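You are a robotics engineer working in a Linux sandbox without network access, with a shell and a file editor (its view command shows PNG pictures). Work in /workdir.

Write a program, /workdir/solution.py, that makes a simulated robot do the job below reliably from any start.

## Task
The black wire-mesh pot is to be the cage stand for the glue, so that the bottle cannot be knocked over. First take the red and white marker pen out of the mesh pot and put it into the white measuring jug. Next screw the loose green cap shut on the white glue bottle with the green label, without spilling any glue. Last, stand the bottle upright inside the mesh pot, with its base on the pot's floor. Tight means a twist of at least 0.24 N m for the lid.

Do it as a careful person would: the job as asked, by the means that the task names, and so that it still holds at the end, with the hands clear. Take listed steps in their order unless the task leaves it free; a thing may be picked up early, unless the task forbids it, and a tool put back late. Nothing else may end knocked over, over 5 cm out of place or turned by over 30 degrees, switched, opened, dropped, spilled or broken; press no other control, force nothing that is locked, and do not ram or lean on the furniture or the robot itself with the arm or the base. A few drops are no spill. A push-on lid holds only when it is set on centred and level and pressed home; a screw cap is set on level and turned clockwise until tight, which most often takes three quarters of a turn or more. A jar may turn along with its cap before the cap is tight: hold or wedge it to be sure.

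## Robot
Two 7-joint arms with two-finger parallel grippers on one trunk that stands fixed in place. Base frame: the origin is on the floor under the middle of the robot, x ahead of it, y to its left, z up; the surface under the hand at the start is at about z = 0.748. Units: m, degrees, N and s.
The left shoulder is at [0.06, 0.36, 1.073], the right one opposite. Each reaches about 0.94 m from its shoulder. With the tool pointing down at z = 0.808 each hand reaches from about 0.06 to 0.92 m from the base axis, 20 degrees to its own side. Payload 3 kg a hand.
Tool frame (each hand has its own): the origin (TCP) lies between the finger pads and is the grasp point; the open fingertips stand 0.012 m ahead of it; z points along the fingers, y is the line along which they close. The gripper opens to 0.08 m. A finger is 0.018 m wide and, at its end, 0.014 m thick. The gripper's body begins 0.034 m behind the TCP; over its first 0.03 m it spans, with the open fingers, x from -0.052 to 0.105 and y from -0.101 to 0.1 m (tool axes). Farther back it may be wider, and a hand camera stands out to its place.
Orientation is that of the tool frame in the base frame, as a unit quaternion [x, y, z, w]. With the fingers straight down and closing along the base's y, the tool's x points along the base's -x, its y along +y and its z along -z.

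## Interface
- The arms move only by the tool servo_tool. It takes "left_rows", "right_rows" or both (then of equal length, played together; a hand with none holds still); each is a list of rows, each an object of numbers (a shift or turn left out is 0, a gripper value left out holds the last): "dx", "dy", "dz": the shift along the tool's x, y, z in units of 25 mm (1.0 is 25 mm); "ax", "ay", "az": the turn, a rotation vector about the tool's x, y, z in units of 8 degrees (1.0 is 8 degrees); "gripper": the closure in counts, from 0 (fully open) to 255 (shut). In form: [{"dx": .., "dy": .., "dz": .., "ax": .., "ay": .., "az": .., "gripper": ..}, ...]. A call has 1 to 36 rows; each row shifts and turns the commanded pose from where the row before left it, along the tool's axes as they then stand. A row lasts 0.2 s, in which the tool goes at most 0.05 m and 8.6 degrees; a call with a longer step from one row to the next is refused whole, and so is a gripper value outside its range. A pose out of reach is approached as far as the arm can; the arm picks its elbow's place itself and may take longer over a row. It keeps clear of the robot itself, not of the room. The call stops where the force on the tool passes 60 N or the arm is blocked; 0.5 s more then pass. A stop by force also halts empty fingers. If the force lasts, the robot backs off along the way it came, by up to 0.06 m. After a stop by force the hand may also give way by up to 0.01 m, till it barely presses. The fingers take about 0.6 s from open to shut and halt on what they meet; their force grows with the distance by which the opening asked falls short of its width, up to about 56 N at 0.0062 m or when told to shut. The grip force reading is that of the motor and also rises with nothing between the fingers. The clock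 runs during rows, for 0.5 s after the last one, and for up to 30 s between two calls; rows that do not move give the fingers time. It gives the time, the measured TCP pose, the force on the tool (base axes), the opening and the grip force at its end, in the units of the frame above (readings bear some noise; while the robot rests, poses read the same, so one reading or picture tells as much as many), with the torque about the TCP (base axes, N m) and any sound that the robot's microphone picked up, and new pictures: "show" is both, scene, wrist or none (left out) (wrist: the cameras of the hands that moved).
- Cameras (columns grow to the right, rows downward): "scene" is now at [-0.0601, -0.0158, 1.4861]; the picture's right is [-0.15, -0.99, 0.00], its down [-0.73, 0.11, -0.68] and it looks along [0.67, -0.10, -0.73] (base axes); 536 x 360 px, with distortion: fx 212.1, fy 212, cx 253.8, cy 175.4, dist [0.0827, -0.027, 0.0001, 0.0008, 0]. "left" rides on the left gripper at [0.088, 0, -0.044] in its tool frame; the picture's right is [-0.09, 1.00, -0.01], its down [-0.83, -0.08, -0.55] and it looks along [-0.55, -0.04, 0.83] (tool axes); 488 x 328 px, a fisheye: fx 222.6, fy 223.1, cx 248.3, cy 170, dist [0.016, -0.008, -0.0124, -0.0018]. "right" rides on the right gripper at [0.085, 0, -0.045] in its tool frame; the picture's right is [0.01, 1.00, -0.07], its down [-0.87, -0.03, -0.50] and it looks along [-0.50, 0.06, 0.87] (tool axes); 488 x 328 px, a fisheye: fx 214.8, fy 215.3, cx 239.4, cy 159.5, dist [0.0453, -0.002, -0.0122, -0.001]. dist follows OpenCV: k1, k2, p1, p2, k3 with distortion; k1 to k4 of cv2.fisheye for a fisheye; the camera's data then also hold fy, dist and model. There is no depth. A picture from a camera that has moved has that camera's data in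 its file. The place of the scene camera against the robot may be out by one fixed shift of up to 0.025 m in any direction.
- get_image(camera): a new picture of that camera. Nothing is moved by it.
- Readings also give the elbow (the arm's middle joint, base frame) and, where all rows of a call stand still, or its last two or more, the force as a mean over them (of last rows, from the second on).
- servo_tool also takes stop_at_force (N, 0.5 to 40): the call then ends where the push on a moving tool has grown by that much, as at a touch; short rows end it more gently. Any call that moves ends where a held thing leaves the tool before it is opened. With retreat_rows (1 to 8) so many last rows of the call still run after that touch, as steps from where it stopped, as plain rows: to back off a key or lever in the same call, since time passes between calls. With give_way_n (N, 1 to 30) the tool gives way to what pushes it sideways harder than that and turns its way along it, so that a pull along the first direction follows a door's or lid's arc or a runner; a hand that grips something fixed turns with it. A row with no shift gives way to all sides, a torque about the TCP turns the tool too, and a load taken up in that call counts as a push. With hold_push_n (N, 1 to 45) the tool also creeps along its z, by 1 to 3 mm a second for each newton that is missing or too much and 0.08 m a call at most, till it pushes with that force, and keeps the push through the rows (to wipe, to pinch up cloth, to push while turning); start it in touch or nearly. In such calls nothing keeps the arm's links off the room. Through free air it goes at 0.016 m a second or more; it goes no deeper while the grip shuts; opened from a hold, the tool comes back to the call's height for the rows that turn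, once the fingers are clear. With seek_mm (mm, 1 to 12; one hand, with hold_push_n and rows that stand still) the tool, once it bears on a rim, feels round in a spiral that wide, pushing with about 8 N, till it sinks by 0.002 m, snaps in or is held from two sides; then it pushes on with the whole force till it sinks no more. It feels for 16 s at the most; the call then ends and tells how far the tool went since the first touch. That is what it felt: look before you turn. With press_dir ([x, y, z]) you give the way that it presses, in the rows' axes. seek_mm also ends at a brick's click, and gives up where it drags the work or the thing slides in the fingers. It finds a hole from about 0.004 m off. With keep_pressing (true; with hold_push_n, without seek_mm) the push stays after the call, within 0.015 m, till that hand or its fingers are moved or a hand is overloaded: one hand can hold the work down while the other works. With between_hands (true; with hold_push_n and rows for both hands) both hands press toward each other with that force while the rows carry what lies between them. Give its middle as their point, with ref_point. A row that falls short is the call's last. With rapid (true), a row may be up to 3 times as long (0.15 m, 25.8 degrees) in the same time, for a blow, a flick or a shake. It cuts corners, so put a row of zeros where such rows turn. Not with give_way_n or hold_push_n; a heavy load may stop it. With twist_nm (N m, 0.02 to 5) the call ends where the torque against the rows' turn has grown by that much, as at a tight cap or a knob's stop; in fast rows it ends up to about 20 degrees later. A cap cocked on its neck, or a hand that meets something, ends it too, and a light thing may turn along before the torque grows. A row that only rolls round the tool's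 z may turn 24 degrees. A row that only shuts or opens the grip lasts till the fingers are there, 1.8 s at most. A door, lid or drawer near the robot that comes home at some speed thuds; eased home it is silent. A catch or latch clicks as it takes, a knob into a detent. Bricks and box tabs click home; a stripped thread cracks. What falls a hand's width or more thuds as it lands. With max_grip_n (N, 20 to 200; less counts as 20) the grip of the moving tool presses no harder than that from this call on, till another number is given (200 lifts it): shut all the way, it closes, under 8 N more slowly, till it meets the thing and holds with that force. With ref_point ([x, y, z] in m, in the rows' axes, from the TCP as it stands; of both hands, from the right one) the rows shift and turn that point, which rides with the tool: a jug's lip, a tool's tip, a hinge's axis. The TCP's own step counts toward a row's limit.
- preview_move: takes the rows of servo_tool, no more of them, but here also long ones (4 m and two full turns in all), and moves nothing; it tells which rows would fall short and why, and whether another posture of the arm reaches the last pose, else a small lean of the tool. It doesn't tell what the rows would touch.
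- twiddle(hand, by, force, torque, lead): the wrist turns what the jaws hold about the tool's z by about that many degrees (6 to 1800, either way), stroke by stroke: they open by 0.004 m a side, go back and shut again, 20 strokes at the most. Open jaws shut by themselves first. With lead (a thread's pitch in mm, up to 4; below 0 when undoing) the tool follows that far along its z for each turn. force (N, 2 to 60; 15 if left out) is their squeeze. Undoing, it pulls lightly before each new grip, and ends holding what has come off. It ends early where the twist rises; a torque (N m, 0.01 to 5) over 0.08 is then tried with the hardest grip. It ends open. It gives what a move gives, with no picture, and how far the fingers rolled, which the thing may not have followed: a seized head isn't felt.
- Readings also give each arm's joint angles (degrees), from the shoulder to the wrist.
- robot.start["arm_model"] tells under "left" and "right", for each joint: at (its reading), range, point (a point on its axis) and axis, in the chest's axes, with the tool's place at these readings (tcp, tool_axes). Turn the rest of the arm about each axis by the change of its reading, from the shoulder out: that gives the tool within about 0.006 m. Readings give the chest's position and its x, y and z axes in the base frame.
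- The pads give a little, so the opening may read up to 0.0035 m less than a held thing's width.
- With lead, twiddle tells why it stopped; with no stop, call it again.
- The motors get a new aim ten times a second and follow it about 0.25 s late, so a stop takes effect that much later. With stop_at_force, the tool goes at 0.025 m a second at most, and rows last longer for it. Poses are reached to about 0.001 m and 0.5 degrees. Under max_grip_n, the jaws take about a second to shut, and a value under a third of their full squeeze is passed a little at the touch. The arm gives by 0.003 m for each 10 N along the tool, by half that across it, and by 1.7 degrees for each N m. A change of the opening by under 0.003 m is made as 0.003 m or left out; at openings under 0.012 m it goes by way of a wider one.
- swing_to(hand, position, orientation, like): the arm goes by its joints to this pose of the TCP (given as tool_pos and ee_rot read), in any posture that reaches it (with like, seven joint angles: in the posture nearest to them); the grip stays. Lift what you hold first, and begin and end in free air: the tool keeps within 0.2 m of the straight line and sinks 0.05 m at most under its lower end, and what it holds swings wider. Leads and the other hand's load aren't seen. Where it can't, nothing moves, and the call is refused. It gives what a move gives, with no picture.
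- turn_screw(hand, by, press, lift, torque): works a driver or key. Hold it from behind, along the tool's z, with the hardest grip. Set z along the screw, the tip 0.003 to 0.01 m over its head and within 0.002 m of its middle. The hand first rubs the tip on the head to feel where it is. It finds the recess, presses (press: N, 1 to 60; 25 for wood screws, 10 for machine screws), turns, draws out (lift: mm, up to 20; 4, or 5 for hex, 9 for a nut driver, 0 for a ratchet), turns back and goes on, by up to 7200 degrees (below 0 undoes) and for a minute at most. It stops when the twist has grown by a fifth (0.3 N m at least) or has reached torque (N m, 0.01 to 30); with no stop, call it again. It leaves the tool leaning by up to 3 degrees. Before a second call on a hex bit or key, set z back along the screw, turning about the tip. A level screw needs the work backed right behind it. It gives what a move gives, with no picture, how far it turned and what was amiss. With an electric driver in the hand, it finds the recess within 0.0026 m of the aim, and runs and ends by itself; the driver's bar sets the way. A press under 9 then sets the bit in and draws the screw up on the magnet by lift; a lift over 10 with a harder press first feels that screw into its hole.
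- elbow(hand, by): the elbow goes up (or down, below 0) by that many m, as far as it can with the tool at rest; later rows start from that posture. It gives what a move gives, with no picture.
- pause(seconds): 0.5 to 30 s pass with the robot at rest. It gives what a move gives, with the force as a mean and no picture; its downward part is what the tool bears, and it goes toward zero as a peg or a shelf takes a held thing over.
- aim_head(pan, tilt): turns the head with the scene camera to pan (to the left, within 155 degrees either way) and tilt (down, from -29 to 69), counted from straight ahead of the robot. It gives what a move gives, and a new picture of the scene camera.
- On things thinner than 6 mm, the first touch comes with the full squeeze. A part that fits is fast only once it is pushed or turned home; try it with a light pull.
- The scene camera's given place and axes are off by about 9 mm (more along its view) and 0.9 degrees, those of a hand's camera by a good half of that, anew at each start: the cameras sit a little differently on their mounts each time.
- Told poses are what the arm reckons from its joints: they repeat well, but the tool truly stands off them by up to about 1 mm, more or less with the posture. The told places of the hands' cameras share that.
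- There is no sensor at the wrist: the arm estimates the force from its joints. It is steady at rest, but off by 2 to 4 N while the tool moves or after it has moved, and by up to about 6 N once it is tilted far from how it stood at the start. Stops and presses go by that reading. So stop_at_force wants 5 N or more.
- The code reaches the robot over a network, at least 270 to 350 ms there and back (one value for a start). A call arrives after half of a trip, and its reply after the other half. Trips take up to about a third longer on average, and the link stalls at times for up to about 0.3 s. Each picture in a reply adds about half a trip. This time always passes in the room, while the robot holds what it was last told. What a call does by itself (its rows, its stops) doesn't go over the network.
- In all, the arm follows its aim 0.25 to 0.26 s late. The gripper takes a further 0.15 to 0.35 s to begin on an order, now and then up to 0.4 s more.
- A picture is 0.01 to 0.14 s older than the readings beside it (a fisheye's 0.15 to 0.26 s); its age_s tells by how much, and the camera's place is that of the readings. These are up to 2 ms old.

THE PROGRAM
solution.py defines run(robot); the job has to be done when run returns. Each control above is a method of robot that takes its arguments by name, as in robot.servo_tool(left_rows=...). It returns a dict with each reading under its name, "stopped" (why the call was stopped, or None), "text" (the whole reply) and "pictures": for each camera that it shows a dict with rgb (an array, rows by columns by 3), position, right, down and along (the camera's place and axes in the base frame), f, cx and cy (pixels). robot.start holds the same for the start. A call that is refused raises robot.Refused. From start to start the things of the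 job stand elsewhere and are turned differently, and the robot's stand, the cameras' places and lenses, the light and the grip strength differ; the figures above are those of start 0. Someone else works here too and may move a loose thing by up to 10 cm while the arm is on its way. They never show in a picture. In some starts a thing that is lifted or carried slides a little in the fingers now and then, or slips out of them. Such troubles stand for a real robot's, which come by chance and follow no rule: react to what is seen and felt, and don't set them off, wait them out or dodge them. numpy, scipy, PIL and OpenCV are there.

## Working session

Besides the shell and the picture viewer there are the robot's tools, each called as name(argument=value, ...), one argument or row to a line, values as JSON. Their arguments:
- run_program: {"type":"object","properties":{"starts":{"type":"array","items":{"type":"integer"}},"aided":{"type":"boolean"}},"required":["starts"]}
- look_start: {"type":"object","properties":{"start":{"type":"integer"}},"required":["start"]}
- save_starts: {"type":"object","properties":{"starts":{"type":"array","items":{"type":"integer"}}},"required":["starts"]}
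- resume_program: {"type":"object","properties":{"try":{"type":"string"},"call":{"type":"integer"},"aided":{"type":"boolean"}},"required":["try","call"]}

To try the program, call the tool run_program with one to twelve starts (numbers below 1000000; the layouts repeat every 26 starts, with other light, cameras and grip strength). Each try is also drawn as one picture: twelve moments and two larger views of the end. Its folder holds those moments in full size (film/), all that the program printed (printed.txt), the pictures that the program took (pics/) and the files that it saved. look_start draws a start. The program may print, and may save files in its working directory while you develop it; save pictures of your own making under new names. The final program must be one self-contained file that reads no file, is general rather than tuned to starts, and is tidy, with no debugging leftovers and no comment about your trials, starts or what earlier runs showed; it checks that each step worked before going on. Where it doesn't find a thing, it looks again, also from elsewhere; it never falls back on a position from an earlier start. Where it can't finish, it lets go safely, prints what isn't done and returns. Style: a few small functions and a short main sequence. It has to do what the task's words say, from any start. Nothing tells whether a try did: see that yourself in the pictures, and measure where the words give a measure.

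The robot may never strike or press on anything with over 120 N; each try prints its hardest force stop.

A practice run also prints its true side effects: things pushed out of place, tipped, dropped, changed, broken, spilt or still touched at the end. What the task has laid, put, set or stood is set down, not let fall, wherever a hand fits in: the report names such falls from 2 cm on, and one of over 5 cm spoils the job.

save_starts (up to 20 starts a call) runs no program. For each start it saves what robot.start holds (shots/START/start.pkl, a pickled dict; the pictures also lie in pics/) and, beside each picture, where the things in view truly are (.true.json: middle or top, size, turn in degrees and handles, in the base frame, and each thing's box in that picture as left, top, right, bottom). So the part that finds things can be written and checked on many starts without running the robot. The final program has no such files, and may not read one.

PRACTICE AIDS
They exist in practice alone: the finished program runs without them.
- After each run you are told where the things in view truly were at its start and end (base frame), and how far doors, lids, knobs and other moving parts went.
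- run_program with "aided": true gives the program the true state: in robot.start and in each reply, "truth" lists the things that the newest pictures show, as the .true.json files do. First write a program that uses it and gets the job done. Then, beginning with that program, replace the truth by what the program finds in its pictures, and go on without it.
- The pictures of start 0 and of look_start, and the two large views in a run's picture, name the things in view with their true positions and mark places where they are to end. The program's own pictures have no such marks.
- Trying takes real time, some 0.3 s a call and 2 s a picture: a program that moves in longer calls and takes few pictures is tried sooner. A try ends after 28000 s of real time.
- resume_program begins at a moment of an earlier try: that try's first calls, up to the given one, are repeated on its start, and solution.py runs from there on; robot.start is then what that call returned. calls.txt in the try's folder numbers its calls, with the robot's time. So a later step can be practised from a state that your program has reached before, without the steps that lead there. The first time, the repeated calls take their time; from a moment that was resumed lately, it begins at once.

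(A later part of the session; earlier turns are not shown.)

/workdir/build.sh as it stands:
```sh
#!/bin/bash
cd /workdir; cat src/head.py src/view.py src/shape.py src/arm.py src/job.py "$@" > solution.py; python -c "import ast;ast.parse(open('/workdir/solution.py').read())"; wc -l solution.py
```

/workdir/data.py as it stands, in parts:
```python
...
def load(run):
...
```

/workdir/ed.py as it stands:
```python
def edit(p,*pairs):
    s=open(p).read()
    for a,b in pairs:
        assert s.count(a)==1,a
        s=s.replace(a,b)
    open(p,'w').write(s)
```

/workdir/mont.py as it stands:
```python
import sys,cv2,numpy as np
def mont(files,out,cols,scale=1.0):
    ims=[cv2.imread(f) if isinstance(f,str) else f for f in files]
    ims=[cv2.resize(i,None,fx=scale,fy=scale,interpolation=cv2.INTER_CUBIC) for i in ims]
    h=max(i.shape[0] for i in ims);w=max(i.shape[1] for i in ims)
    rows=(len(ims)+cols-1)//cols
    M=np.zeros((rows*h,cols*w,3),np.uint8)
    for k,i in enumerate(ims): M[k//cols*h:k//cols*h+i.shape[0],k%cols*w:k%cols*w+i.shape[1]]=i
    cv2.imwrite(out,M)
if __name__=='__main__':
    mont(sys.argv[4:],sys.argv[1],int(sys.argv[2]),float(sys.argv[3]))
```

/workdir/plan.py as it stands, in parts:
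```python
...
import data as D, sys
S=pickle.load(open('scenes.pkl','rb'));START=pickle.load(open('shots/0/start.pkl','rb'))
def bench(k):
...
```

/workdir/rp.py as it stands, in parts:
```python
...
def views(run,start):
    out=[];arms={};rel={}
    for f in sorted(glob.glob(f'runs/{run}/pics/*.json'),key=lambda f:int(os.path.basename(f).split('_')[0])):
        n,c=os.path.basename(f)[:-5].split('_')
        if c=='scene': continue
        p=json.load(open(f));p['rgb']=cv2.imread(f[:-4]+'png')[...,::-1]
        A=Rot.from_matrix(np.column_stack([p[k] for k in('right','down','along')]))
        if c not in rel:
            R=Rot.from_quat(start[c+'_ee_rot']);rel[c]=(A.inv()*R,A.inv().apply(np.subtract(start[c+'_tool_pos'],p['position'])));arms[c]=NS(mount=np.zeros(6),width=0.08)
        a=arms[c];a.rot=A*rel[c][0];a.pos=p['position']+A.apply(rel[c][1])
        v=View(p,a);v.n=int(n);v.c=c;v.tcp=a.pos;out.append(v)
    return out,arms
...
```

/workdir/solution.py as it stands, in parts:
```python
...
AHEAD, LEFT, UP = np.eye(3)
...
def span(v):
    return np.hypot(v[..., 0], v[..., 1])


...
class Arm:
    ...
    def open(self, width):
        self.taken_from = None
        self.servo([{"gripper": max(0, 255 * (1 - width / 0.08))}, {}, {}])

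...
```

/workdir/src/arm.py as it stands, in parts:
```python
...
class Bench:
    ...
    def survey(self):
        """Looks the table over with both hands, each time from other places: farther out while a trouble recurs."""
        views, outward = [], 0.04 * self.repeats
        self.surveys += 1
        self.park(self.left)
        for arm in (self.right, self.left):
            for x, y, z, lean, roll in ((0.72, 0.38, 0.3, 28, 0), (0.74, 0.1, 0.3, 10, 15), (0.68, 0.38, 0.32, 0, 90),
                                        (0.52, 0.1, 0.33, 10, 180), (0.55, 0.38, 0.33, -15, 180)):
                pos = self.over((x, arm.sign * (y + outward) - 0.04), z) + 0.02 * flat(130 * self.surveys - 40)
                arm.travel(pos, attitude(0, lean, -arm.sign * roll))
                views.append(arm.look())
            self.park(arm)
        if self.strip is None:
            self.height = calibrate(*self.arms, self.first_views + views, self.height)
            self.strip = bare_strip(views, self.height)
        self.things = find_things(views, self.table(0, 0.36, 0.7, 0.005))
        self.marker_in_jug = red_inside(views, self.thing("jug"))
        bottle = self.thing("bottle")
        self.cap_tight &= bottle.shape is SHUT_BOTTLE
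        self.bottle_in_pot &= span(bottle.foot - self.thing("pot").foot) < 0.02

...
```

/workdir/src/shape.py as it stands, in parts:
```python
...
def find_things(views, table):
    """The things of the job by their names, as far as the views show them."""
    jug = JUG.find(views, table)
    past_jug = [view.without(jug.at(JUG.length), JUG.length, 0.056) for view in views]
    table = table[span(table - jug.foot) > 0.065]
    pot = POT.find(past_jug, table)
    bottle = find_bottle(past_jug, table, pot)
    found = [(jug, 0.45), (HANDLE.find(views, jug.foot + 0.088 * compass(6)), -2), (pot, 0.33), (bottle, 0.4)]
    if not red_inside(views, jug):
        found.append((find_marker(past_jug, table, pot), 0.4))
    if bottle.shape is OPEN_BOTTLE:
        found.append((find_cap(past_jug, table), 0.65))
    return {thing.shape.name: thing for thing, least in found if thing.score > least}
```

```bash
cd /workdir && for r in 1315 1323; do grep SURVEY runs/030_start$r/trace.txt | sed -E "s/ \([-0-9.,]+\)//g" | cut -c1-150; done; echo; cat runs/02[2-5]*/trace.txt 2>/dev/null | grep SURVEY > /tmp/s.txt; for n in jug pot bottle bottleS marker cap; do echo $n $(grep -oE "'$n [0-9.]+" /tmp/s.txt | cut -d' ' -f2 | sort -n | head -8); done
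```

```text
38 SURVEY 0.7509 False ['jug 0.62 e1', 'pot 0.49 e1', 'bottle 0.68 e0', 'marker 0.69 e2', 'cap 0.89 e0']
85 SURVEY 0.7509 False ['jug 0.58 e1', 'pot 0.55 e1', 'bottle 0.66 e0', 'marker 0.64 e2', 'cap 0.89 e1']
135 SURVEY 0.7509 False ['jug 0.57 e2', 'pot 0.46 e1', 'bottle 0.64 e0', 'marker 0.65 e2', 'cap 0.87 e1']
181 SURVEY 0.7509 False ['jug 0.51 e2', 'pot 0.46 e1', 'bottle 0.59 e1', 'marker 0.74 e2', 'cap 0.88 e0']
227 SURVEY 0.7509 False ['pot 0.48 e3', 'bottle 0.59 e0', 'marker 0.68 e2', 'cap 0.88 e1']
273 SURVEY 0.7509 False ['jug 0.54 e2', 'pot 0.48 e0', 'bottle 0.56 e0', 'marker 0.72 e1', 'cap 0.86 e1']
341 SURVEY 0.7509 True ['jug 0.65 e2', 'pot 0.57 e0', 'bottle 0.67 e0', 'cap 0.89 e0']
401 SURVEY 0.7509 True ['jug 0.57 e2', 'pot 0.55 e1', 'bottle 0.60 e0', 'cap 0.89 e1']
504 SURVEY 0.7509 True ['jug 0.62 e2', 'pot 0.54 e1', 'bottleS 0.69 e1']
574 SURVEY 0.7509 True ['jug 0.62 e1', 'pot 0.56 e2', 'bottleS 0.61 e0']
38 SURVEY 0.746 False ['jug 0.66 e1', 'pot 0.59 e1', 'bottle 0.67 e1', 'marker 0.54 e2', 'cap 0.90 e0']
86 SURVEY 0.746 False ['jug 0.73 e3', 'pot 0.59 e1', 'bottle 0.65 e1', 'marker 0.66 e2', 'cap 0.89 e0']
133 SURVEY 0.746 False ['jug 0.76 e2', 'pot 0.62 e1', 'bottle 0.64 e1', 'marker 0.68 e2', 'cap 0.89 e0']
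182 SURVEY 0.746 False ['jug 0.73 e2', 'pot 0.57 e1', 'bottle 0.64 e1', 'marker 0.71 e2', 'cap 0.87 e1']
229 SURVEY 0.746 False ['jug 0.76 e1', 'pot 0.49 e1', 'bottle 0.55 e1', 'marker 0.74 e2', 'cap 0.88 e1']
298 SURVEY 0.746 True ['jug 0.75 e1', 'pot 0.63 e2', 'bottle 0.69 e1', 'cap 0.90 e1']
359 SURVEY 0.746 True ['jug 0.70 e2', 'pot 0.63 e2', 'bottle 0.73 e0', 'cap 0.91 e1']
456 SURVEY 0.746 True ['jug 0.75 e3', 'pot 0.62 e1', 'bottleS 0.77 e1']
525 SURVEY 0.746 True ['jug 0.70 e1', 'pot 0.53 e1', 'bottleS 0.60 e1']

jug 0.59 0.60 0.60 0.60 0.61 0.61 0.61 0.61
pot 0.43 0.44 0.44 0.44 0.45 0.45 0.45 0.46
bottle 0.55 0.55 0.55 0.55 0.56 0.56 0.56 0.57
bottleS 0.52 0.55 0.57 0.57 0.57 0.58 0.59 0.60
marker 0.57 0.59 0.60 0.62 0.62 0.63 0.65 0.65
cap 0.80 0.81 0.84 0.85 0.87 0.87 0.87 0.87
```

```bash
cd /workdir && python - <<'E'
from ed import edit
edit('src/arm.py',("views, outward = [], 0.04 * self.repeats","views, spread = [], 1 + 0.1 * self.repeats"),("arm.sign * (y + outward) - 0.04","arm.sign * y * spread - 0.04"))
edit('src/shape.py',("(jug, 0.45)","(jug, 0.4)"))
E
./build.sh && awk 'length>120{print FILENAME": "FNR}' solution.py; grep -c -i -E "test|inject|Recorder" solution.py; python plan.py | grep -c True; cp -r src src_031; md5sum solution.py
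```

```text
862 solution.py
0
25
7bb9d15c28179017718f339a96ac49c2  solution.py
```

run_program(
  starts=[2623,2624,2625,2600,2601,2602,2603,2604,2605,2606,2607,2608],
)

```text
start 2623: the program ran to its end; ended at 707 s after 340 calls; force stops 0; side effects: none; picture: runs/031_start2623/film.png
truly, at the start (base frame, m): marker pen middle [0.564, -0.271, 0.818], turned 113.0 degrees; measuring jug middle [0.638, -0.583, 0.819], turned -2.0 degrees; glue bottle middle [0.776, -0.155, 0.815], turned -106.0 degrees; pen pot top [0.581, -0.271, 0.75], turned 6.0 degrees; lid middle [0.673, 0.221, 0.754], turned -42.0 degrees; pen pot middle [0.581, -0.271, 0.795], turned 6.0 degrees; paint box lid middle [0.947, -0.005, 0.807], turned to 122.0 degrees (shut 0.0, open 122.0)
truly, at the end (base frame, m): marker pen middle [0.622, -0.584, 0.818], turned 77.0 degrees; measuring jug middle [0.638, -0.583, 0.819], turned -2.0 degrees; glue bottle middle [0.581, -0.272, 0.819], turned -111.0 degrees; pen pot top [0.581, -0.271, 0.75], turned 6.0 degrees; lid middle [0.581, -0.272, 0.884], turned 17.0 degrees; pen pot middle [0.581, -0.271, 0.795], turned 6.0 degrees; sponge middle [0.817, -0.322, 0.765]; rinsing bowl middle [0.852, -0.513, 0.779], turned -35.0 degrees
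truly, parts that move: paint box lid turns from 0 (shut) to 122 (open) degrees: 122 at the start, 122 to 122 on the way, 122 at the end; heat tool switch slides from 0 (shut) to 14 (open) mm: 0 at the start, 0 to 0 on the way, 0 at the end; art book cover turns from 0 (shut) to 180 (open) degrees: -0 at the start, -0 to -0 on the way, -0 at the end
The cap is tightened with 0.63 N m.
The job is done.

start 2624: the program ran to its end; ended at 569 s after 275 calls; force stops 0; side effects: none; picture: runs/031_start2624/film.png
truly, at the start (base frame, m): marker pen middle [0.744, -0.083, 0.818], turned 93.0 degrees; measuring jug middle [0.649, -0.396, 0.819], turned 149.0 degrees; glue bottle middle [0.684, 0.057, 0.815], turned 138.0 degrees; pen pot top [0.759, -0.089, 0.75], turned -14.0 degrees; lid middle [0.662, 0.226, 0.754], turned -135.0 degrees
truly, at the end (base frame, m): marker pen middle [0.66, -0.403, 0.818], turned 111.0 degrees; measuring jug middle [0.649, -0.396, 0.819], turned 149.0 degrees; glue bottle middle [0.762, -0.089, 0.819], turned 121.0 degrees; pen pot top [0.759, -0.089, 0.75], turned -14.0 degrees; sponge middle [0.828, -0.294, 0.765]; lid middle [0.762, -0.089, 0.884], turned -62.0 degrees
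truly, parts that move: heat tool switch slides from 0 (shut) to 14 (open) mm: 0 at the start, 0 to 0 on the way, 0 at the end; paint box lid turns from 0 (shut) to 122 (open) degrees: 122 at the start, 122 to 122 on the way, 122 at the end; art book cover turns from 0 (shut) to 180 (open) degrees: -0 at the start, -0 to -0 on the way, -0 at the end
The cap is tightened with 0.47 N m.
The job is done.

start 2625: the program ran to its end; ended at 565 s after 276 calls; force stops 0; side effects: none; picture: runs/031_start2625/film.png
truly, at the start (base frame, m): marker pen middle [0.79, -0.353, 0.814], turned 73.0 degrees; measuring jug middle [0.709, -0.517, 0.815], turned 2.0 degrees; glue bottle middle [0.718, 0.085, 0.811], turned 7.0 degrees; pen pot top [0.803, -0.364, 0.746], turned -33.0 degrees; lid middle [0.653, 0.276, 0.75], turned -66.0 degrees; paint box lid middle [0.949, 0.068, 0.803], turned to 122.0 degrees (shut 0.0, open 122.0); pen pot middle [0.803, -0.364, 0.791], turned -33.0 degrees
truly, at the end (base frame, m): marker pen middle [0.693, -0.518, 0.814], turned 107.0 degrees; measuring jug middle [0.709, -0.517, 0.815], turned 2.0 degrees; glue bottle middle [0.804, -0.364, 0.815], turned -27.0 degrees; pen pot top [0.803, -0.364, 0.746], turned -33.0 degrees; lid middle [0.804, -0.364, 0.88], turned -19.0 degrees; pen pot middle [0.803, -0.364, 0.791], turned -33.0 degrees; felt pen middle [0.874, 0.45, 0.75], turned -87.0 degrees
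truly, parts that move: paint box lid turns from 0 (shut) to 122 (open) degrees: 122 at the start, 122 to 122 on the way, 122 at the end; heat tool switch slides from 0 (shut) to 14 (open) mm: 0 at the start, 0 to 0 on the way, 0 at the end; art book cover turns from 0 (shut) to 180 (open) degrees: -0 at the start, -0 to -0 on the way, -0 at the end
The cap is tightened with 0.66 N m.
The job is done.

start 2600: the program ran to its end; ended at 805 s after 404 calls; force stops 0; side effects: none; picture: runs/031_start2600/film.png
truly, at the start (base frame, m): marker pen middle [0.594, -0.051, 0.819], turned -5.0 degrees; measuring jug middle [0.573, -0.444, 0.82], turned -89.0 degrees; glue bottle middle [0.651, 0.17, 0.817], turned 13.0 degrees; pen pot top [0.586, -0.066, 0.752], turned -112.0 degrees; pen pot middle [0.586, -0.066, 0.797], turned -112.0 degrees; lid middle [0.663, 0.232, 0.756], turned -83.0 degrees
truly, at the end (base frame, m): marker pen middle [0.57, -0.427, 0.819], turned -44.0 degrees; measuring jug middle [0.573, -0.444, 0.82], turned -89.0 degrees; glue bottle middle [0.586, -0.066, 0.821], turned -8.0 degrees; pen pot top [0.586, -0.066, 0.752], turned -112.0 degrees; lid middle [0.586, -0.066, 0.885], turned -11.0 degrees
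truly, parts that move: heat tool switch slides from 0 (shut) to 14 (open) mm: 0 at the start, 0 to 0 on the way, 0 at the end; paint box lid turns from 0 (shut) to 122 (open) degrees: 122 at the start, 122 to 122 on the way, 122 at the end; art book cover turns from 0 (shut) to 180 (open) degrees: -0 at the start, -0 to -0 on the way, -0 at the end
Trouble: a thing slipped out of the right hand at [ 0.677 -0.112  1.05 ]
The cap is tightened with 0.56 N m.
The job is done.

start 2601: the program ran to its end; ended at 684 s after 336 calls; force stops 0; side effects: none; picture: runs/031_start2601/film.png
truly, at the start (base frame, m): marker pen middle [0.823, 0.02, 0.826], turned -50.0 degrees; measuring jug middle [0.662, -0.371, 0.827], turned -58.0 degrees; glue bottle middle [0.672, -0.103, 0.824], turned 119.0 degrees; pen pot top [0.807, 0.015, 0.759], turned -156.0 degrees
truly, at the end (base frame, m): marker pen middle [0.655, -0.357, 0.827], turned -67.0 degrees; measuring jug middle [0.662, -0.371, 0.827], turned -58.0 degrees; glue bottle middle [0.805, 0.014, 0.828], turned 129.0 degrees; pen pot top [0.807, 0.015, 0.759], turned -156.0 degrees; rinsing bowl middle [0.885, -0.483, 0.785], turned -145.0 degrees
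truly, parts that move: heat tool switch slides from 0 (shut) to 14 (open) mm: 0 at the start, 0 to 0 on the way, 0 at the end; paint box lid turns from 0 (shut) to 122 (open) degrees: 122 at the start, 122 to 122 on the way, 122 at the end; art book cover turns from 0 (shut) to 180 (open) degrees: -0 at the start, -0 to -0 on the way, -0 at the end
The cap is tightened with 0.57 N m.
The job is done.

start 2602: the program ran to its end; ended at 805 s after 394 calls; force stops 0; side effects: none; picture: runs/031_start2602/film.png
truly, at the start (base frame, m): marker pen middle [0.722, 0.04, 0.816], turned -154.0 degrees; measuring jug middle [0.706, -0.366, 0.817], turned 39.0 degrees; glue bottle middle [0.647, -0.055, 0.813], turned 134.0 degrees; pen pot top [0.721, 0.056, 0.748], turned 99.0 degrees; pen pot middle [0.721, 0.056, 0.793], turned 99.0 degrees; lid middle [0.702, 0.249, 0.752], turned -87.0 degrees
truly, at the end (base frame, m): marker pen middle [0.697, -0.377, 0.816], turned 169.0 degrees; measuring jug middle [0.706, -0.366, 0.817], turned 39.0 degrees; glue bottle middle [0.72, 0.057, 0.817], turned 139.0 degrees; pen pot top [0.721, 0.056, 0.748], turned 99.0 degrees; lid middle [0.72, 0.057, 0.882], turned -7.0 degrees
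truly, parts that move: heat tool switch slides from 0 (shut) to 14 (open) mm: 0 at the start, 0 to 0 on the way, 0 at the end; paint box lid turns from 0 (shut) to 122 (open) degrees: 122 at the start, 122 to 122 on the way, 122 at the end; art book cover turns from 0 (shut) to 180 (open) degrees: -0 at the start, -0 to -0 on the way, -0 at the end
Trouble: a thing slipped out of the right hand at [0.718 0.04  0.942]
The cap is tightened with 0.55 N m.
The job is done.

start 2603: the program ran to its end; ended at 684 s after 337 calls; force stops 0; side effects: none; picture: runs/031_start2603/film.png
truly, at the start (base frame, m): marker pen middle [0.584, -0.197, 0.813], turned 139.0 degrees; measuring jug middle [0.638, -0.416, 0.814], turned 131.0 degrees; glue bottle middle [0.59, -0.014, 0.811], turned 2.0 degrees; pen pot top [0.6, -0.189, 0.746], turned 33.0 degrees; lid middle [0.669, 0.214, 0.75], turned -102.0 degrees; pen pot middle [0.6, -0.189, 0.791], turned 33.0 degrees
truly, at the end (base frame, m): marker pen middle [0.645, -0.429, 0.813], turned 25.0 degrees; measuring jug middle [0.638, -0.416, 0.814], turned 131.0 degrees; glue bottle middle [0.6, -0.189, 0.815], turned -11.0 degrees; pen pot top [0.6, -0.189, 0.746], turned 33.0 degrees; lid middle [0.6, -0.189, 0.879], turned -27.0 degrees; pen pot middle [0.6, -0.189, 0.791], turned 33.0 degrees; sponge middle [0.792, -0.364, 0.761]; rinsing bowl middle [0.84, -0.542, 0.774], turned -63.0 degrees
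truly, parts that move: heat tool switch slides from 0 (shut) to 14 (open) mm: 0 at the start, 0 to 0 on the way, 0 at the end; paint box lid turns from 0 (shut) to 122 (open) degrees: 122 at the start, 122 to 122 on the way, 122 at the end; art book cover turns from 0 (shut) to 180 (open) degrees: -0 at the start, -0 to -0 on the way, -0 at the end
The cap is tightened with 0.35 N m.
The job is done.

start 2604: the program ran to its end; ended at 677 s after 339 calls; force stops 0; side effects: none; picture: runs/031_start2604/film.png
truly, at the start (base frame, m): marker pen middle [0.699, 0.062, 0.825], turned -71.0 degrees; measuring jug middle [0.669, -0.229, 0.826], turned 44.0 degrees; glue bottle middle [0.561, 0.231, 0.822], turned 132.0 degrees; pen pot top [0.683, 0.063, 0.757], turned -178.0 degrees; lid middle [0.625, 0.267, 0.761], turned -142.0 degrees
truly, at the end (base frame, m): marker pen middle [0.661, -0.239, 0.825], turned -140.0 degrees; measuring jug middle [0.669, -0.229, 0.826], turned 44.0 degrees; glue bottle middle [0.681, 0.063, 0.826], turned 121.0 degrees; pen pot top [0.683, 0.063, 0.757], turned -178.0 degrees; rinsing bowl middle [0.855, -0.406, 0.785], turned -77.0 degrees; lid middle [0.681, 0.063, 0.891], turned -62.0 degrees; bauble card middle [0.813, 0.586, 0.754], turned -90.0 degrees; felt pen middle [0.874, 0.441, 0.761], turned -88.0 degrees
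truly, parts that move: heat tool switch slides from 0 (shut) to 14 (open) mm: 0 at the start, 0 to 0 on the way, 0 at the end; paint box lid turns from 0 (shut) to 122 (open) degrees: 122 at the start, 122 to 122 on the way, 122 at the end; art book cover turns from 0 (shut) to 180 (open) degrees: -0 at the start, -0 to -0 on the way, -0 at the end
The cap is tightened with 0.72 N m.
The job is done.

start 2605: the program ran to its end; ended at 693 s after 334 calls; force stops 0; side effects: none; picture: runs/031_start2605/film.png
truly, at the start (base frame, m): marker pen middle [0.687, -0.036, 0.814], turned 135.0 degrees; measuring jug middle [0.629, -0.414, 0.815], turned 18.0 degrees; glue bottle middle [0.596, 0.202, 0.812], turned 75.0 degrees; pen pot top [0.703, -0.03, 0.747], turned 29.0 degrees; lid middle [0.67, 0.199, 0.751], turned -113.0 degrees; pen pot middle [0.703, -0.03, 0.792], turned 29.0 degrees
truly, at the end (base frame, m): marker pen middle [0.614, -0.421, 0.814], turned 122.0 degrees; measuring jug middle [0.629, -0.414, 0.815], turned 18.0 degrees; glue bottle middle [0.703, -0.029, 0.816], turned 60.0 degrees; pen pot top [0.703, -0.03, 0.747], turned 29.0 degrees
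truly, parts that move: heat tool switch slides from 0 (shut) to 14 (open) mm: 0 at the start, 0 to 0 on the way, 0 at the end; paint box lid turns from 0 (shut) to 122 (open) degrees: 122 at the start, 122 to 122 on the way, 122 at the end
The cap is tightened with 0.45 N m.
The job is done.

start 2606: the program ran to its end; ended at 711 s after 337 calls; force stops 0; side effects: none; picture: runs/031_start2606/film.png
truly, at the start (base frame, m): marker pen middle [0.742, -0.157, 0.816], turned -70.0 degrees; measuring jug middle [0.735, -0.358, 0.817], turned 139.0 degrees; glue bottle middle [0.747, 0.184, 0.813], turned 38.0 degrees; pen pot top [0.726, -0.156, 0.748], turned -177.0 degrees; lid middle [0.692, 0.259, 0.752], turned -46.0 degrees
truly, at the end (base frame, m): marker pen middle [0.75, -0.369, 0.816], turned -100.0 degrees; measuring jug middle [0.735, -0.358, 0.817], turned 139.0 degrees; glue bottle middle [0.724, -0.156, 0.817], turned 15.0 degrees; pen pot top [0.726, -0.156, 0.748], turned -177.0 degrees; lid middle [0.724, -0.156, 0.882], turned 29.0 degrees; pen pot middle [0.726, -0.156, 0.793], turned -177.0 degrees
truly, parts that move: heat tool switch slides from 0 (shut) to 14 (open) mm: 0 at the start, 0 to 0 on the way, 0 at the end; paint box lid turns from 0 (shut) to 122 (open) degrees: 122 at the start, 122 to 122 on the way, 122 at the end; art book cover turns from 0 (shut) to 180 (open) degrees: -0 at the start, -0 to -0 on the way, -0 at the end
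The cap is tightened with 0.68 N m.
The job is done.

start 2607: the program ran to its end; ended at 829 s after 406 calls; force stops 0; side effects: none; picture: runs/031_start2607/film.png
truly, at the start (base frame, m): marker pen middle [0.67, -0.116, 0.83], turned 177.0 degrees; measuring jug middle [0.717, -0.421, 0.831], turned 105.0 degrees; glue bottle middle [0.658, 0.074, 0.827], turned 134.0 degrees; pen pot top [0.678, -0.101, 0.762], turned 70.0 degrees; pen pot middle [0.678, -0.101, 0.807], turned 70.0 degrees; lid middle [0.667, 0.287, 0.766], turned -36.0 degrees
truly, at the end (base frame, m): marker pen middle [0.721, -0.44, 0.83], turned -16.0 degrees; measuring jug middle [0.717, -0.421, 0.831], turned 105.0 degrees; glue bottle middle [0.677, -0.103, 0.831], turned 123.0 degrees; pen pot top [0.678, -0.101, 0.762], turned 70.0 degrees; lid middle [0.677, -0.103, 0.896], turned 15.0 degrees; pen pot middle [0.678, -0.101, 0.807], turned 70.0 degrees
truly, parts that move: heat tool switch slides from 0 (shut) to 14 (open) mm: 0 at the start, 0 to 0 on the way, 0 at the end; paint box lid turns from 0 (shut) to 122 (open) degrees: 122 at the start, 122 to 122 on the way, 122 at the end; art book cover turns from 0 (shut) to 180 (open) degrees: -0 at the start, -0 to -0 on the way, -0 at the end
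Trouble: a thing slipped out of the left hand at [0.725 0.296 0.942]
The cap is tightened with 0.52 N m.
The job is done.

start 2608: the program ran to its end; ended at 672 s after 334 calls; force stops 0; side effects: none; picture: runs/031_start2608/film.png
truly, at the start (base frame, m): marker pen middle [0.825, -0.058, 0.827], turned 112.0 degrees; measuring jug middle [0.757, -0.428, 0.828], turned -116.0 degrees; glue bottle middle [0.676, 0.057, 0.824], turned -80.0 degrees; pen pot top [0.842, -0.058, 0.759], turned 5.0 degrees; lid middle [0.698, 0.297, 0.763], turned -77.0 degrees
truly, at the end (base frame, m): marker pen middle [0.762, -0.416, 0.827], turned 53.0 degrees; measuring jug middle [0.757, -0.428, 0.828], turned -116.0 degrees; glue bottle middle [0.839, -0.057, 0.828], turned -90.0 degrees; pen pot top [0.842, -0.058, 0.759], turned 5.0 degrees
truly, parts that move: heat tool switch slides from 0 (shut) to 14 (open) mm: 0 at the start, 0 to 0 on the way, 0 at the end; paint box lid turns from 0 (shut) to 122 (open) degrees: 122 at the start, 122 to 122 on the way, 122 at the end; art book cover turns from 0 (shut) to 180 (open) degrees: -0 at the start, -0 to -0 on the way, -0 at the end
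The cap is tightened with 0.51 N m.
The job is done.
```

run_program(
  starts=[2609,2610,2611,2612,2613,2614,2615,2616,2617,2618,2619,2620],
)

```text
start 2609: the program ran to its end; ended at 590 s after 285 calls; force stops 0; side effects: none; picture: runs/032_start2609/film.png
truly, at the start (base frame, m): marker pen middle [0.64, -0.16, 0.82], turned 53.0 degrees; measuring jug middle [0.656, -0.463, 0.821], turned -141.0 degrees; glue bottle middle [0.747, -0.019, 0.818], turned 98.0 degrees; pen pot top [0.648, -0.175, 0.753], turned -54.0 degrees; pen pot middle [0.648, -0.175, 0.798], turned -54.0 degrees; lid middle [0.679, 0.189, 0.757], turned -113.0 degrees
truly, at the end (base frame, m): marker pen middle [0.669, -0.454, 0.82], turned 89.0 degrees; measuring jug middle [0.656, -0.463, 0.821], turned -141.0 degrees; glue bottle middle [0.645, -0.175, 0.822], turned 87.0 degrees; pen pot top [0.648, -0.175, 0.753], turned -54.0 degrees; lid middle [0.645, -0.175, 0.886], turned -40.0 degrees; pen pot middle [0.648, -0.175, 0.798], turned -54.0 degrees
truly, parts that move: heat tool switch slides from 0 (shut) to 14 (open) mm: 0 at the start, 0 to 0 on the way, 0 at the end; paint box lid turns from 0 (shut) to 122 (open) degrees: 122 at the start, 122 to 122 on the way, 122 at the end; art book cover turns from 0 (shut) to 180 (open) degrees: -0 at the start, -0 to -0 on the way, -0 at the end
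The cap is tightened with 0.52 N m.
The job is done.

start 2610: the program ran to its end; ended at 1537 s after 775 calls; force stops 0; side effects: none; picture: runs/032_start2610/film.png
truly, at the start (base frame, m): marker pen middle [0.831, 0.037, 0.822], turned -55.0 degrees; measuring jug middle [0.799, -0.38, 0.823], turned -131.0 degrees; glue bottle middle [0.754, 0.234, 0.82], turned -162.0 degrees; pen pot top [0.814, 0.034, 0.755], turned -161.0 degrees; lid middle [0.7, 0.299, 0.759], turned -34.0 degrees; pen pot middle [0.814, 0.034, 0.8], turned -161.0 degrees
truly, at the end (base frame, m): marker pen middle [0.811, -0.367, 0.822], turned -82.0 degrees; measuring jug middle [0.799, -0.38, 0.823], turned -131.0 degrees; glue bottle middle [0.812, 0.034, 0.824], turned -175.0 degrees; pen pot top [0.814, 0.034, 0.755], turned -161.0 degrees
truly, parts that move: paint box lid turns from 0 (shut) to 122 (open) degrees: 122 at the start, 122 to 122 on the way, 122 at the end; heat tool switch slides from 0 (shut) to 14 (open) mm: 0 at the start, 0 to 0 on the way, 0 at the end; art book cover turns from 0 (shut) to 180 (open) degrees: -0 at the start, -0 to -0 on the way, -0 at the end
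Trouble: a thing slipped out of the left hand at [0.715 0.31  0.935]
Trouble: the left hand shut to 0.033 m, not to 0.026 m
Trouble: the left hand shut to 0.033 m, not to 0.026 m
Trouble: the left hand shut to 0.033 m, not to 0.026 m
Trouble: the left hand shut to 0.036 m, not to 0.026 m
The cap is tightened with 0.53 N m.
Trouble: it found no way there; nothing moved
The job is done.

start 2611: the program ran to its end; ended at 1096 s after 544 calls; force stops 0; side effects: none; picture: runs/032_start2611/film.png
truly, at the start (base frame, m): marker pen middle [0.8, -0.157, 0.828], turned 59.0 degrees; measuring jug middle [0.73, -0.387, 0.829], turned -107.0 degrees; glue bottle middle [0.654, -0.027, 0.825], turned 70.0 degrees; pen pot top [0.81, -0.17, 0.76], turned -48.0 degrees; lid middle [0.702, 0.228, 0.764], turned -107.0 degrees
truly, at the end (base frame, m): marker pen middle [0.733, -0.373, 0.828], turned 33.0 degrees; measuring jug middle [0.73, -0.387, 0.829], turned -107.0 degrees; glue bottle middle [0.808, -0.17, 0.829], turned 53.0 degrees; pen pot top [0.81, -0.17, 0.76], turned -48.0 degrees; lid middle [0.808, -0.17, 0.894], turned -94.0 degrees
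truly, parts that move: paint box lid turns from 0 (shut) to 122 (open) degrees: 122 at the start, 122 to 122 on the way, 122 at the end; heat tool switch slides from 0 (shut) to 14 (open) mm: 0 at the start, 0 to 0 on the way, 0 at the end; art book cover turns from 0 (shut) to 180 (open) degrees: -0 at the start, -0 to -0 on the way, -0 at the end
Trouble: a thing slipped out of the right hand at [ 0.798 -0.158  0.952]
Trouble: a thing slipped out of the left hand at [0.753 0.153 0.94 ]
Trouble: a thing slipped out of the left hand at [0.756 0.178 0.94 ]
The cap is tightened with 0.57 N m.
The job is done.

start 2612: the program ran to its end; ended at 811 s after 390 calls; force stops 0; side effects: none; picture: runs/032_start2612/film.png
truly, at the start (base frame, m): marker pen middle [0.742, -0.058, 0.823], turned 50.0 degrees; measuring jug middle [0.801, -0.345, 0.824], turned 161.0 degrees; glue bottle middle [0.797, 0.091, 0.821], turned -4.0 degrees; pen pot top [0.75, -0.073, 0.756], turned -56.0 degrees
truly, at the end (base frame, m): marker pen middle [0.814, -0.349, 0.823], turned 78.0 degrees; measuring jug middle [0.801, -0.345, 0.824], turned 161.0 degrees; glue bottle middle [0.749, -0.074, 0.825], turned -18.0 degrees; pen pot top [0.75, -0.073, 0.756], turned -56.0 degrees; lid middle [0.749, -0.074, 0.889], turned -44.0 degrees
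truly, parts that move: paint box lid turns from 0 (shut) to 122 (open) degrees: 122 at the start, 122 to 122 on the way, 122 at the end; heat tool switch slides from 0 (shut) to 14 (open) mm: 0 at the start, 0 to 0 on the way, 0 at the end; art book cover turns from 0 (shut) to 180 (open) degrees: -0 at the start, -0 to -0 on the way, -0 at the end
Trouble: a thing slipped out of the left hand at [0.796 0.091 0.911]
The cap is tightened with 0.55 N m.
The job is done.

start 2613: the program ran to its end; ended at 841 s after 411 calls; force stops 0; side effects: none; picture: runs/032_start2613/film.png
truly, at the start (base frame, m): marker pen middle [0.605, -0.244, 0.83], turned -127.0 degrees; measuring jug middle [0.627, -0.462, 0.831], turned 126.0 degrees; glue bottle middle [0.728, -0.13, 0.827], turned -146.0 degrees; pen pot top [0.596, -0.23, 0.762], turned 127.0 degrees; pen pot middle [0.596, -0.23, 0.807], turned 127.0 degrees
truly, at the end (base frame, m): marker pen middle [0.637, -0.477, 0.83], turned -148.0 degrees; measuring jug middle [0.627, -0.462, 0.831], turned 126.0 degrees; glue bottle middle [0.594, -0.231, 0.831], turned -152.0 degrees; pen pot top [0.596, -0.23, 0.762], turned 127.0 degrees; lid middle [0.594, -0.231, 0.896], turned -17.0 degrees; pen pot middle [0.596, -0.23, 0.807], turned 127.0 degrees; rinsing bowl middle [0.847, -0.474, 0.788], turned -132.0 degrees
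truly, parts that move: heat tool switch slides from 0 (shut) to 14 (open) mm: 0 at the start, 0 to 0 on the way, 0 at the end; paint box lid turns from 0 (shut) to 122 (open) degrees: 122 at the start, 122 to 122 on the way, 122 at the end; art book cover turns from 0 (shut) to 180 (open) degrees: -0 at the start, -0 to -0 on the way, -0 at the end
Trouble: a thing slipped out of the right hand at [ 0.729 -0.131  0.918]
The cap is tightened with 0.51 N m.
The job is done.

start 2614: the program ran to its end; ended at 694 s after 346 calls; force stops 0; side effects: none; picture: runs/032_start2614/film.png
truly, at the start (base frame, m): marker pen middle [0.758, -0.041, 0.815], turned 90.0 degrees; measuring jug middle [0.728, -0.389, 0.816], turned -88.0 degrees; glue bottle middle [0.631, 0.154, 0.813], turned 149.0 degrees; pen pot top [0.773, -0.048, 0.748], turned -16.0 degrees
truly, at the end (base frame, m): marker pen middle [0.727, -0.375, 0.815], turned 92.0 degrees; measuring jug middle [0.728, -0.389, 0.816], turned -88.0 degrees; glue bottle middle [0.773, -0.048, 0.817], turned 138.0 degrees; pen pot top [0.773, -0.048, 0.748], turned -16.0 degrees
truly, parts that move: heat tool switch slides from 0 (shut) to 14 (open) mm: 0 at the start, 0 to 0 on the way, 0 at the end; paint box lid turns from 0 (shut) to 122 (open) degrees: 122 at the start, 122 to 122 on the way, 122 at the end; art book cover turns from 0 (shut) to 180 (open) degrees: -0 at the start, -0 to -0 on the way, -0 at the end
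The cap is tightened with 0.49 N m.
The job is done.

start 2615: the program ran to its end; ended at 840 s after 400 calls; force stops 0; side effects: none; picture: runs/032_start2615/film.png
truly, at the start (base frame, m): marker pen middle [0.755, 0.087, 0.822], turned 116.0 degrees; measuring jug middle [0.711, -0.083, 0.823], turned 158.0 degrees; glue bottle middle [0.735, 0.295, 0.819], turned 169.0 degrees; pen pot top [0.772, 0.088, 0.754], turned 10.0 degrees; lid middle [0.634, 0.308, 0.758], turned -142.0 degrees
truly, at the end (base frame, m): marker pen middle [0.722, -0.09, 0.822], turned -29.0 degrees; measuring jug middle [0.711, -0.083, 0.823], turned 158.0 degrees; glue bottle middle [0.771, 0.088, 0.823], turned 152.0 degrees; pen pot top [0.772, 0.088, 0.754], turned 10.0 degrees; bauble card middle [0.764, 0.624, 0.751], turned -98.0 degrees; felt pen middle [0.87, 0.478, 0.758], turned -87.0 degrees; lid middle [0.771, 0.088, 0.888], turned -63.0 degrees
truly, parts that move: heat tool switch slides from 0 (shut) to 14 (open) mm: 0 at the start, 0 to 0 on the way, 0 at the end; paint box lid turns from 0 (shut) to 122 (open) degrees: 122 at the start, 122 to 122 on the way, 122 at the end; art book cover turns from 0 (shut) to 180 (open) degrees: -0 at the start, -0 to -0 on the way, -0 at the end
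Trouble: a thing slipped out of the left hand at [0.675 0.443 0.934]
The cap is tightened with 0.43 N m.
The job is done.

start 2616: the program ran to its end; ended at 834 s after 403 calls; force stops 0; side effects: none; picture: runs/032_start2616/film.png
truly, at the start (base frame, m): marker pen middle [0.762, -0.291, 0.821], turned -166.0 degrees; measuring jug middle [0.612, -0.418, 0.822], turned 60.0 degrees; glue bottle middle [0.644, 0.067, 0.819], turned -88.0 degrees; pen pot top [0.765, -0.274, 0.754], turned 88.0 degrees
truly, at the end (base frame, m): marker pen middle [0.605, -0.435, 0.822], turned 176.0 degrees; measuring jug middle [0.612, -0.418, 0.822], turned 60.0 degrees; glue bottle middle [0.762, -0.274, 0.823], turned -114.0 degrees; pen pot top [0.765, -0.274, 0.754], turned 88.0 degrees; lid middle [0.762, -0.274, 0.887], turned -50.0 degrees; pen pot middle [0.765, -0.274, 0.799], turned 88.0 degrees; rinsing bowl middle [0.825, -0.429, 0.782], turned -145.0 degrees
truly, parts that move: paint box lid turns from 0 (shut) to 122 (open) degrees: 122 at the start, 122 to 122 on the way, 122 at the end; heat tool switch slides from 0 (shut) to 14 (open) mm: 0 at the start, 0 to 0 on the way, 0 at the end; art book cover turns from 0 (shut) to 180 (open) degrees: -0 at the start, -0 to -0 on the way, -0 at the end
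Trouble: a thing slipped out of the left hand at [0.696 0.338 0.936]
The cap is tightened with 0.60 N m.
The job is done.

start 2617: the program ran to its end; ended at 852 s after 401 calls; force stops 0; side effects: none; picture: runs/032_start2617/film.png
truly, at the start (base frame, m): marker pen middle [0.72, -0.174, 0.824], turned 80.0 degrees; measuring jug middle [0.664, -0.649, 0.825], turned -161.0 degrees; glue bottle middle [0.761, -0.053, 0.821], turned 64.0 degrees; pen pot top [0.734, -0.183, 0.756], turned -26.0 degrees
truly, at the end (base frame, m): marker pen middle [0.677, -0.646, 0.824], turned 91.0 degrees; measuring jug middle [0.664, -0.649, 0.825], turned -161.0 degrees; glue bottle middle [0.734, -0.184, 0.825], turned 54.0 degrees; pen pot top [0.734, -0.183, 0.756], turned -26.0 degrees; lid middle [0.734, -0.184, 0.89], turned -11.0 degrees; pen pot middle [0.734, -0.183, 0.801], turned -26.0 degrees; sponge middle [0.867, -0.331, 0.77]
truly, parts that move: heat tool switch slides from 0 (shut) to 14 (open) mm: 0 at the start, 0 to 0 on the way, 0 at the end; paint box lid turns from 0 (shut) to 122 (open) degrees: 122 at the start, 122 to 122 on the way, 122 at the end; art book cover turns from 0 (shut) to 180 (open) degrees: -0 at the start, -0 to -0 on the way, -0 at the end
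Trouble: a thing slipped out of the right hand at [ 0.717 -0.176  0.956]
The cap is tightened with 0.58 N m.
The job is done.

start 2618: the program ran to its end; ended at 796 s after 394 calls; force stops 0; side effects: none; picture: runs/032_start2618/film.png
truly, at the start (base frame, m): marker pen middle [0.664, -0.274, 0.815], turned -7.0 degrees; measuring jug middle [0.632, -0.536, 0.816], turned -4.0 degrees; glue bottle middle [0.659, 0.069, 0.812], turned -169.0 degrees; pen pot top [0.655, -0.288, 0.747], turned -114.0 degrees; lid middle [0.651, 0.195, 0.751], turned -45.0 degrees
truly, at the end (base frame, m): marker pen middle [0.619, -0.536, 0.815], turned -19.0 degrees; measuring jug middle [0.632, -0.536, 0.816], turned -4.0 degrees; glue bottle middle [0.653, -0.288, 0.816], turned 162.0 degrees; pen pot top [0.655, -0.288, 0.747], turned -114.0 degrees; lid middle [0.653, -0.288, 0.881], turned 14.0 degrees; pen pot middle [0.655, -0.288, 0.792], turned -114.0 degrees; sponge middle [0.809, -0.334, 0.761]; rinsing bowl middle [0.876, -0.518, 0.772], turned -52.0 degrees
truly, parts that move: heat tool switch slides from 0 (shut) to 14 (open) mm: 0 at the start, 0 to 0 on the way, 0 at the end; paint box lid turns from 0 (shut) to 122 (open) degrees: 122 at the start, 122 to 122 on the way, 122 at the end
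Trouble: a thing slipped out of the right hand at [ 0.66  -0.275  0.942]
The cap is tightened with 0.55 N m.
The job is done.

start 2619: the program ran to its end; ended at 714 s after 342 calls; force stops 0; side effects: none; picture: runs/032_start2619/film.png
truly, at the start (base frame, m): marker pen middle [0.857, -0.137, 0.823], turned -10.0 degrees; measuring jug middle [0.806, -0.325, 0.826], turned -20.0 degrees; glue bottle middle [0.647, 0.035, 0.823], turned -170.0 degrees; pen pot top [0.872, -0.138, 0.759], turned 174.0 degrees; lid middle [0.704, 0.274, 0.762], turned -105.0 degrees; pen pot middle [0.87, -0.138, 0.804], turned 174.0 degrees
truly, at the end (base frame, m): marker pen middle [0.791, -0.32, 0.825], turned -8.0 degrees; measuring jug middle [0.806, -0.325, 0.826], turned -20.0 degrees; glue bottle middle [0.871, -0.139, 0.828], turned 175.0 degrees; pen pot top [0.871, -0.138, 0.759], turned 174.0 degrees
truly, parts that move: paint box lid turns from 0 (shut) to 122 (open) degrees: 122 at the start, 122 to 122 on the way, 122 at the end; heat tool switch slides from 0 (shut) to 14 (open) mm: 0 at the start, 0 to 0 on the way, 0 at the end; art book cover turns from 0 (shut) to 180 (open) degrees: -0 at the start, -0 to -0 on the way, -0 at the end
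The cap is tightened with 0.52 N m.
The job is done.

start 2620: the program ran to its end; ended at 819 s after 395 calls; force stops 0; side effects: none; picture: runs/032_start2620/film.png
truly, at the start (base frame, m): marker pen middle [0.716, -0.122, 0.813], turned 93.0 degrees; measuring jug middle [0.69, -0.268, 0.814], turned -7.0 degrees; glue bottle middle [0.804, 0.003, 0.81], turned -61.0 degrees; pen pot top [0.731, -0.128, 0.745], turned -14.0 degrees; pen pot middle [0.731, -0.128, 0.79], turned -14.0 degrees
truly, at the end (base frame, m): marker pen middle [0.676, -0.267, 0.813], turned 96.0 degrees; measuring jug middle [0.69, -0.268, 0.814], turned -7.0 degrees; glue bottle middle [0.73, -0.127, 0.814], turned -66.0 degrees; pen pot top [0.731, -0.128, 0.745], turned -14.0 degrees; lid middle [0.73, -0.127, 0.879], turned 9.0 degrees; pen pot middle [0.731, -0.128, 0.79], turned -14.0 degrees
truly, parts that move: heat tool switch slides from 0 (shut) to 14 (open) mm: 0 at the start, 0 to 0 on the way, 0 at the end; paint box lid turns from 0 (shut) to 122 (open) degrees: 122 at the start, 122 to 122 on the way, 122 at the end; art book cover turns from 0 (shut) to 180 (open) degrees: -0 at the start, -0 to -0 on the way, -0 at the end
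Trouble: a thing slipped out of the right hand at [ 0.716 -0.122  0.967]
The cap is tightened with 0.56 N m.
The job is done.
```

run_program(
  starts=[2621,2622],
)

```text
start 2621: the program ran to its end; ended at 1320 s after 649 calls; force stops 0; side effects: none; picture: runs/033_start2621/film.png
truly, at the start (base frame, m): marker pen middle [0.686, -0.109, 0.816], turned -105.0 degrees; measuring jug middle [0.705, -0.334, 0.817], turned -138.0 degrees; glue bottle middle [0.723, 0.105, 0.814], turned -6.0 degrees; pen pot top [0.673, -0.098, 0.749], turned 148.0 degrees
truly, at the end (base frame, m): marker pen middle [0.715, -0.325, 0.816], turned 178.0 degrees; measuring jug middle [0.705, -0.334, 0.817], turned -138.0 degrees; glue bottle middle [0.672, -0.099, 0.818], turned -26.0 degrees; pen pot top [0.673, -0.098, 0.749], turned 148.0 degrees; lid middle [0.672, -0.099, 0.882], turned 2.0 degrees
truly, parts that move: heat tool switch slides from 0 (shut) to 14 (open) mm: 0 at the start, 0 to 0 on the way, 0 at the end; paint box lid turns from 0 (shut) to 122 (open) degrees: 122 at the start, 122 to 122 on the way, 122 at the end; art book cover turns from 0 (shut) to 180 (open) degrees: -0 at the start, -0 to -0 on the way, -0 at the end
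Trouble: a thing slipped out of the right hand at [ 0.759 -0.243  1.046]
Trouble: a thing slipped out of the left hand at [0.763 0.094 0.905]
Trouble: a thing slipped out of the left hand at [0.763 0.166 0.931]
The cap is tightened with 0.47 N m.
The job is done.

start 2622: the program ran to its end; ended at 686 s after 352 calls; force stops 0; side effects: none; picture: runs/033_start2622/film.png
truly, at the start (base frame, m): marker pen middle [0.644, -0.363, 0.818], turned 143.0 degrees; measuring jug middle [0.641, -0.493, 0.819], turned -11.0 degrees; glue bottle middle [0.613, -0.201, 0.815], turned 173.0 degrees; pen pot top [0.659, -0.355, 0.75], turned 36.0 degrees
truly, at the end (base frame, m): marker pen middle [0.628, -0.494, 0.818], turned 97.0 degrees; measuring jug middle [0.641, -0.493, 0.819], turned -11.0 degrees; glue bottle middle [0.66, -0.356, 0.819], turned 159.0 degrees; pen pot top [0.659, -0.355, 0.75], turned 36.0 degrees; lid middle [0.66, -0.356, 0.884], turned -60.0 degrees; pen pot middle [0.659, -0.355, 0.795], turned 36.0 degrees; sponge middle [0.883, -0.431, 0.765]
truly, parts that move: paint box lid turns from 0 (shut) to 122 (open) degrees: 122 at the start, 122 to 122 on the way, 122 at the end; art book cover turns from 0 (shut) to 180 (open) degrees: -0 at the start, -0 to -0 on the way, -0 at the end
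The cap is tightened with 0.50 N m.
The job is done.
```

```bash
cd /workdir && cat > t27.py <<'E'
from data import *
import json,os
S=pickle.load(open('scenes.pkl','rb'));ims=[]
runs=sorted(glob.glob('runs/03[123]_start26*'),key=lambda r:r[-4:])
for r in runs:
    k=int(r[-4:])%26;pot=S[k]['things']['pot'][1] if k in S else np.array([0.678,-0.101,0.757]);jug=S[k]['things']['jug'][1] if k in S else np.array([0.72,-0.436,0.757])
    F=sorted(glob.glob(r+'/pics/*.json'),key=lambda f:int(os.path.basename(f).split('_')[0]))[-10:];best=None
    for f in F:
        p=json.load(open(f));A=np.column_stack([p[x] for x in('right','down','along')]);d=pot+0.08*UP-p['position'];q=d@A;a=np.arctan2(span(q),q[2]);u=np.array([p['cx'],p['cy']])+p['f']*a*q[:2]/span(q)
        c=abs(span(d)-0.2)+(u[1]>200)+(u[1]<45)+(a>0.85)
        if best is None or c<best[0]: best=(c,f,u)
    im=cv2.resize(cv2.getRectSubPix(cv2.imread(best[1][:-4]+'png'),(100,100),tuple(best[2])),(130,130),interpolation=cv2.INTER_CUBIC)
    fl=sorted(glob.glob(r+'/film/*'));end=cv2.resize(cv2.imread([f for f in fl if os.path.basename(f)[0].isdigit()][-1] if any(os.path.basename(f)[0].isdigit() for f in fl) else fl[-1]),(194,130),interpolation=cv2.INTER_AREA)
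    im=np.hstack([end,im]);cv2.putText(im,r[-4:],(2,125),0,0.45,(0,255,255));ims.append(im)
print(fl[-4:]);mont(ims,'v/a.png',5)
E
python t27.py; R="runs/03[123]_start26*"; echo tries $(ls -d $R | wc -l); echo slips $(cat $R/printed.txt | grep -c slipped) in $(grep -l slipped $R/printed.txt | wc -l); cat $R/printed.txt | grep -oE "with [0-9.]+" | sort | sed -n '1p;$p'; md5sum solution.py $R/solution.py | cut -d' ' -f1 | sort | uniq -c
```

```text
['runs/031_start2625/film/08_290s.png', 'runs/031_start2625/film/09_381s.png', 'runs/031_start2625/film/10_479s.png', 'runs/031_start2625/film/11_565s.png']
tries 26
slips 17 in 13
with 0.35
with 0.72
     27 7bb9d15c28179017718f339a96ac49c2
```

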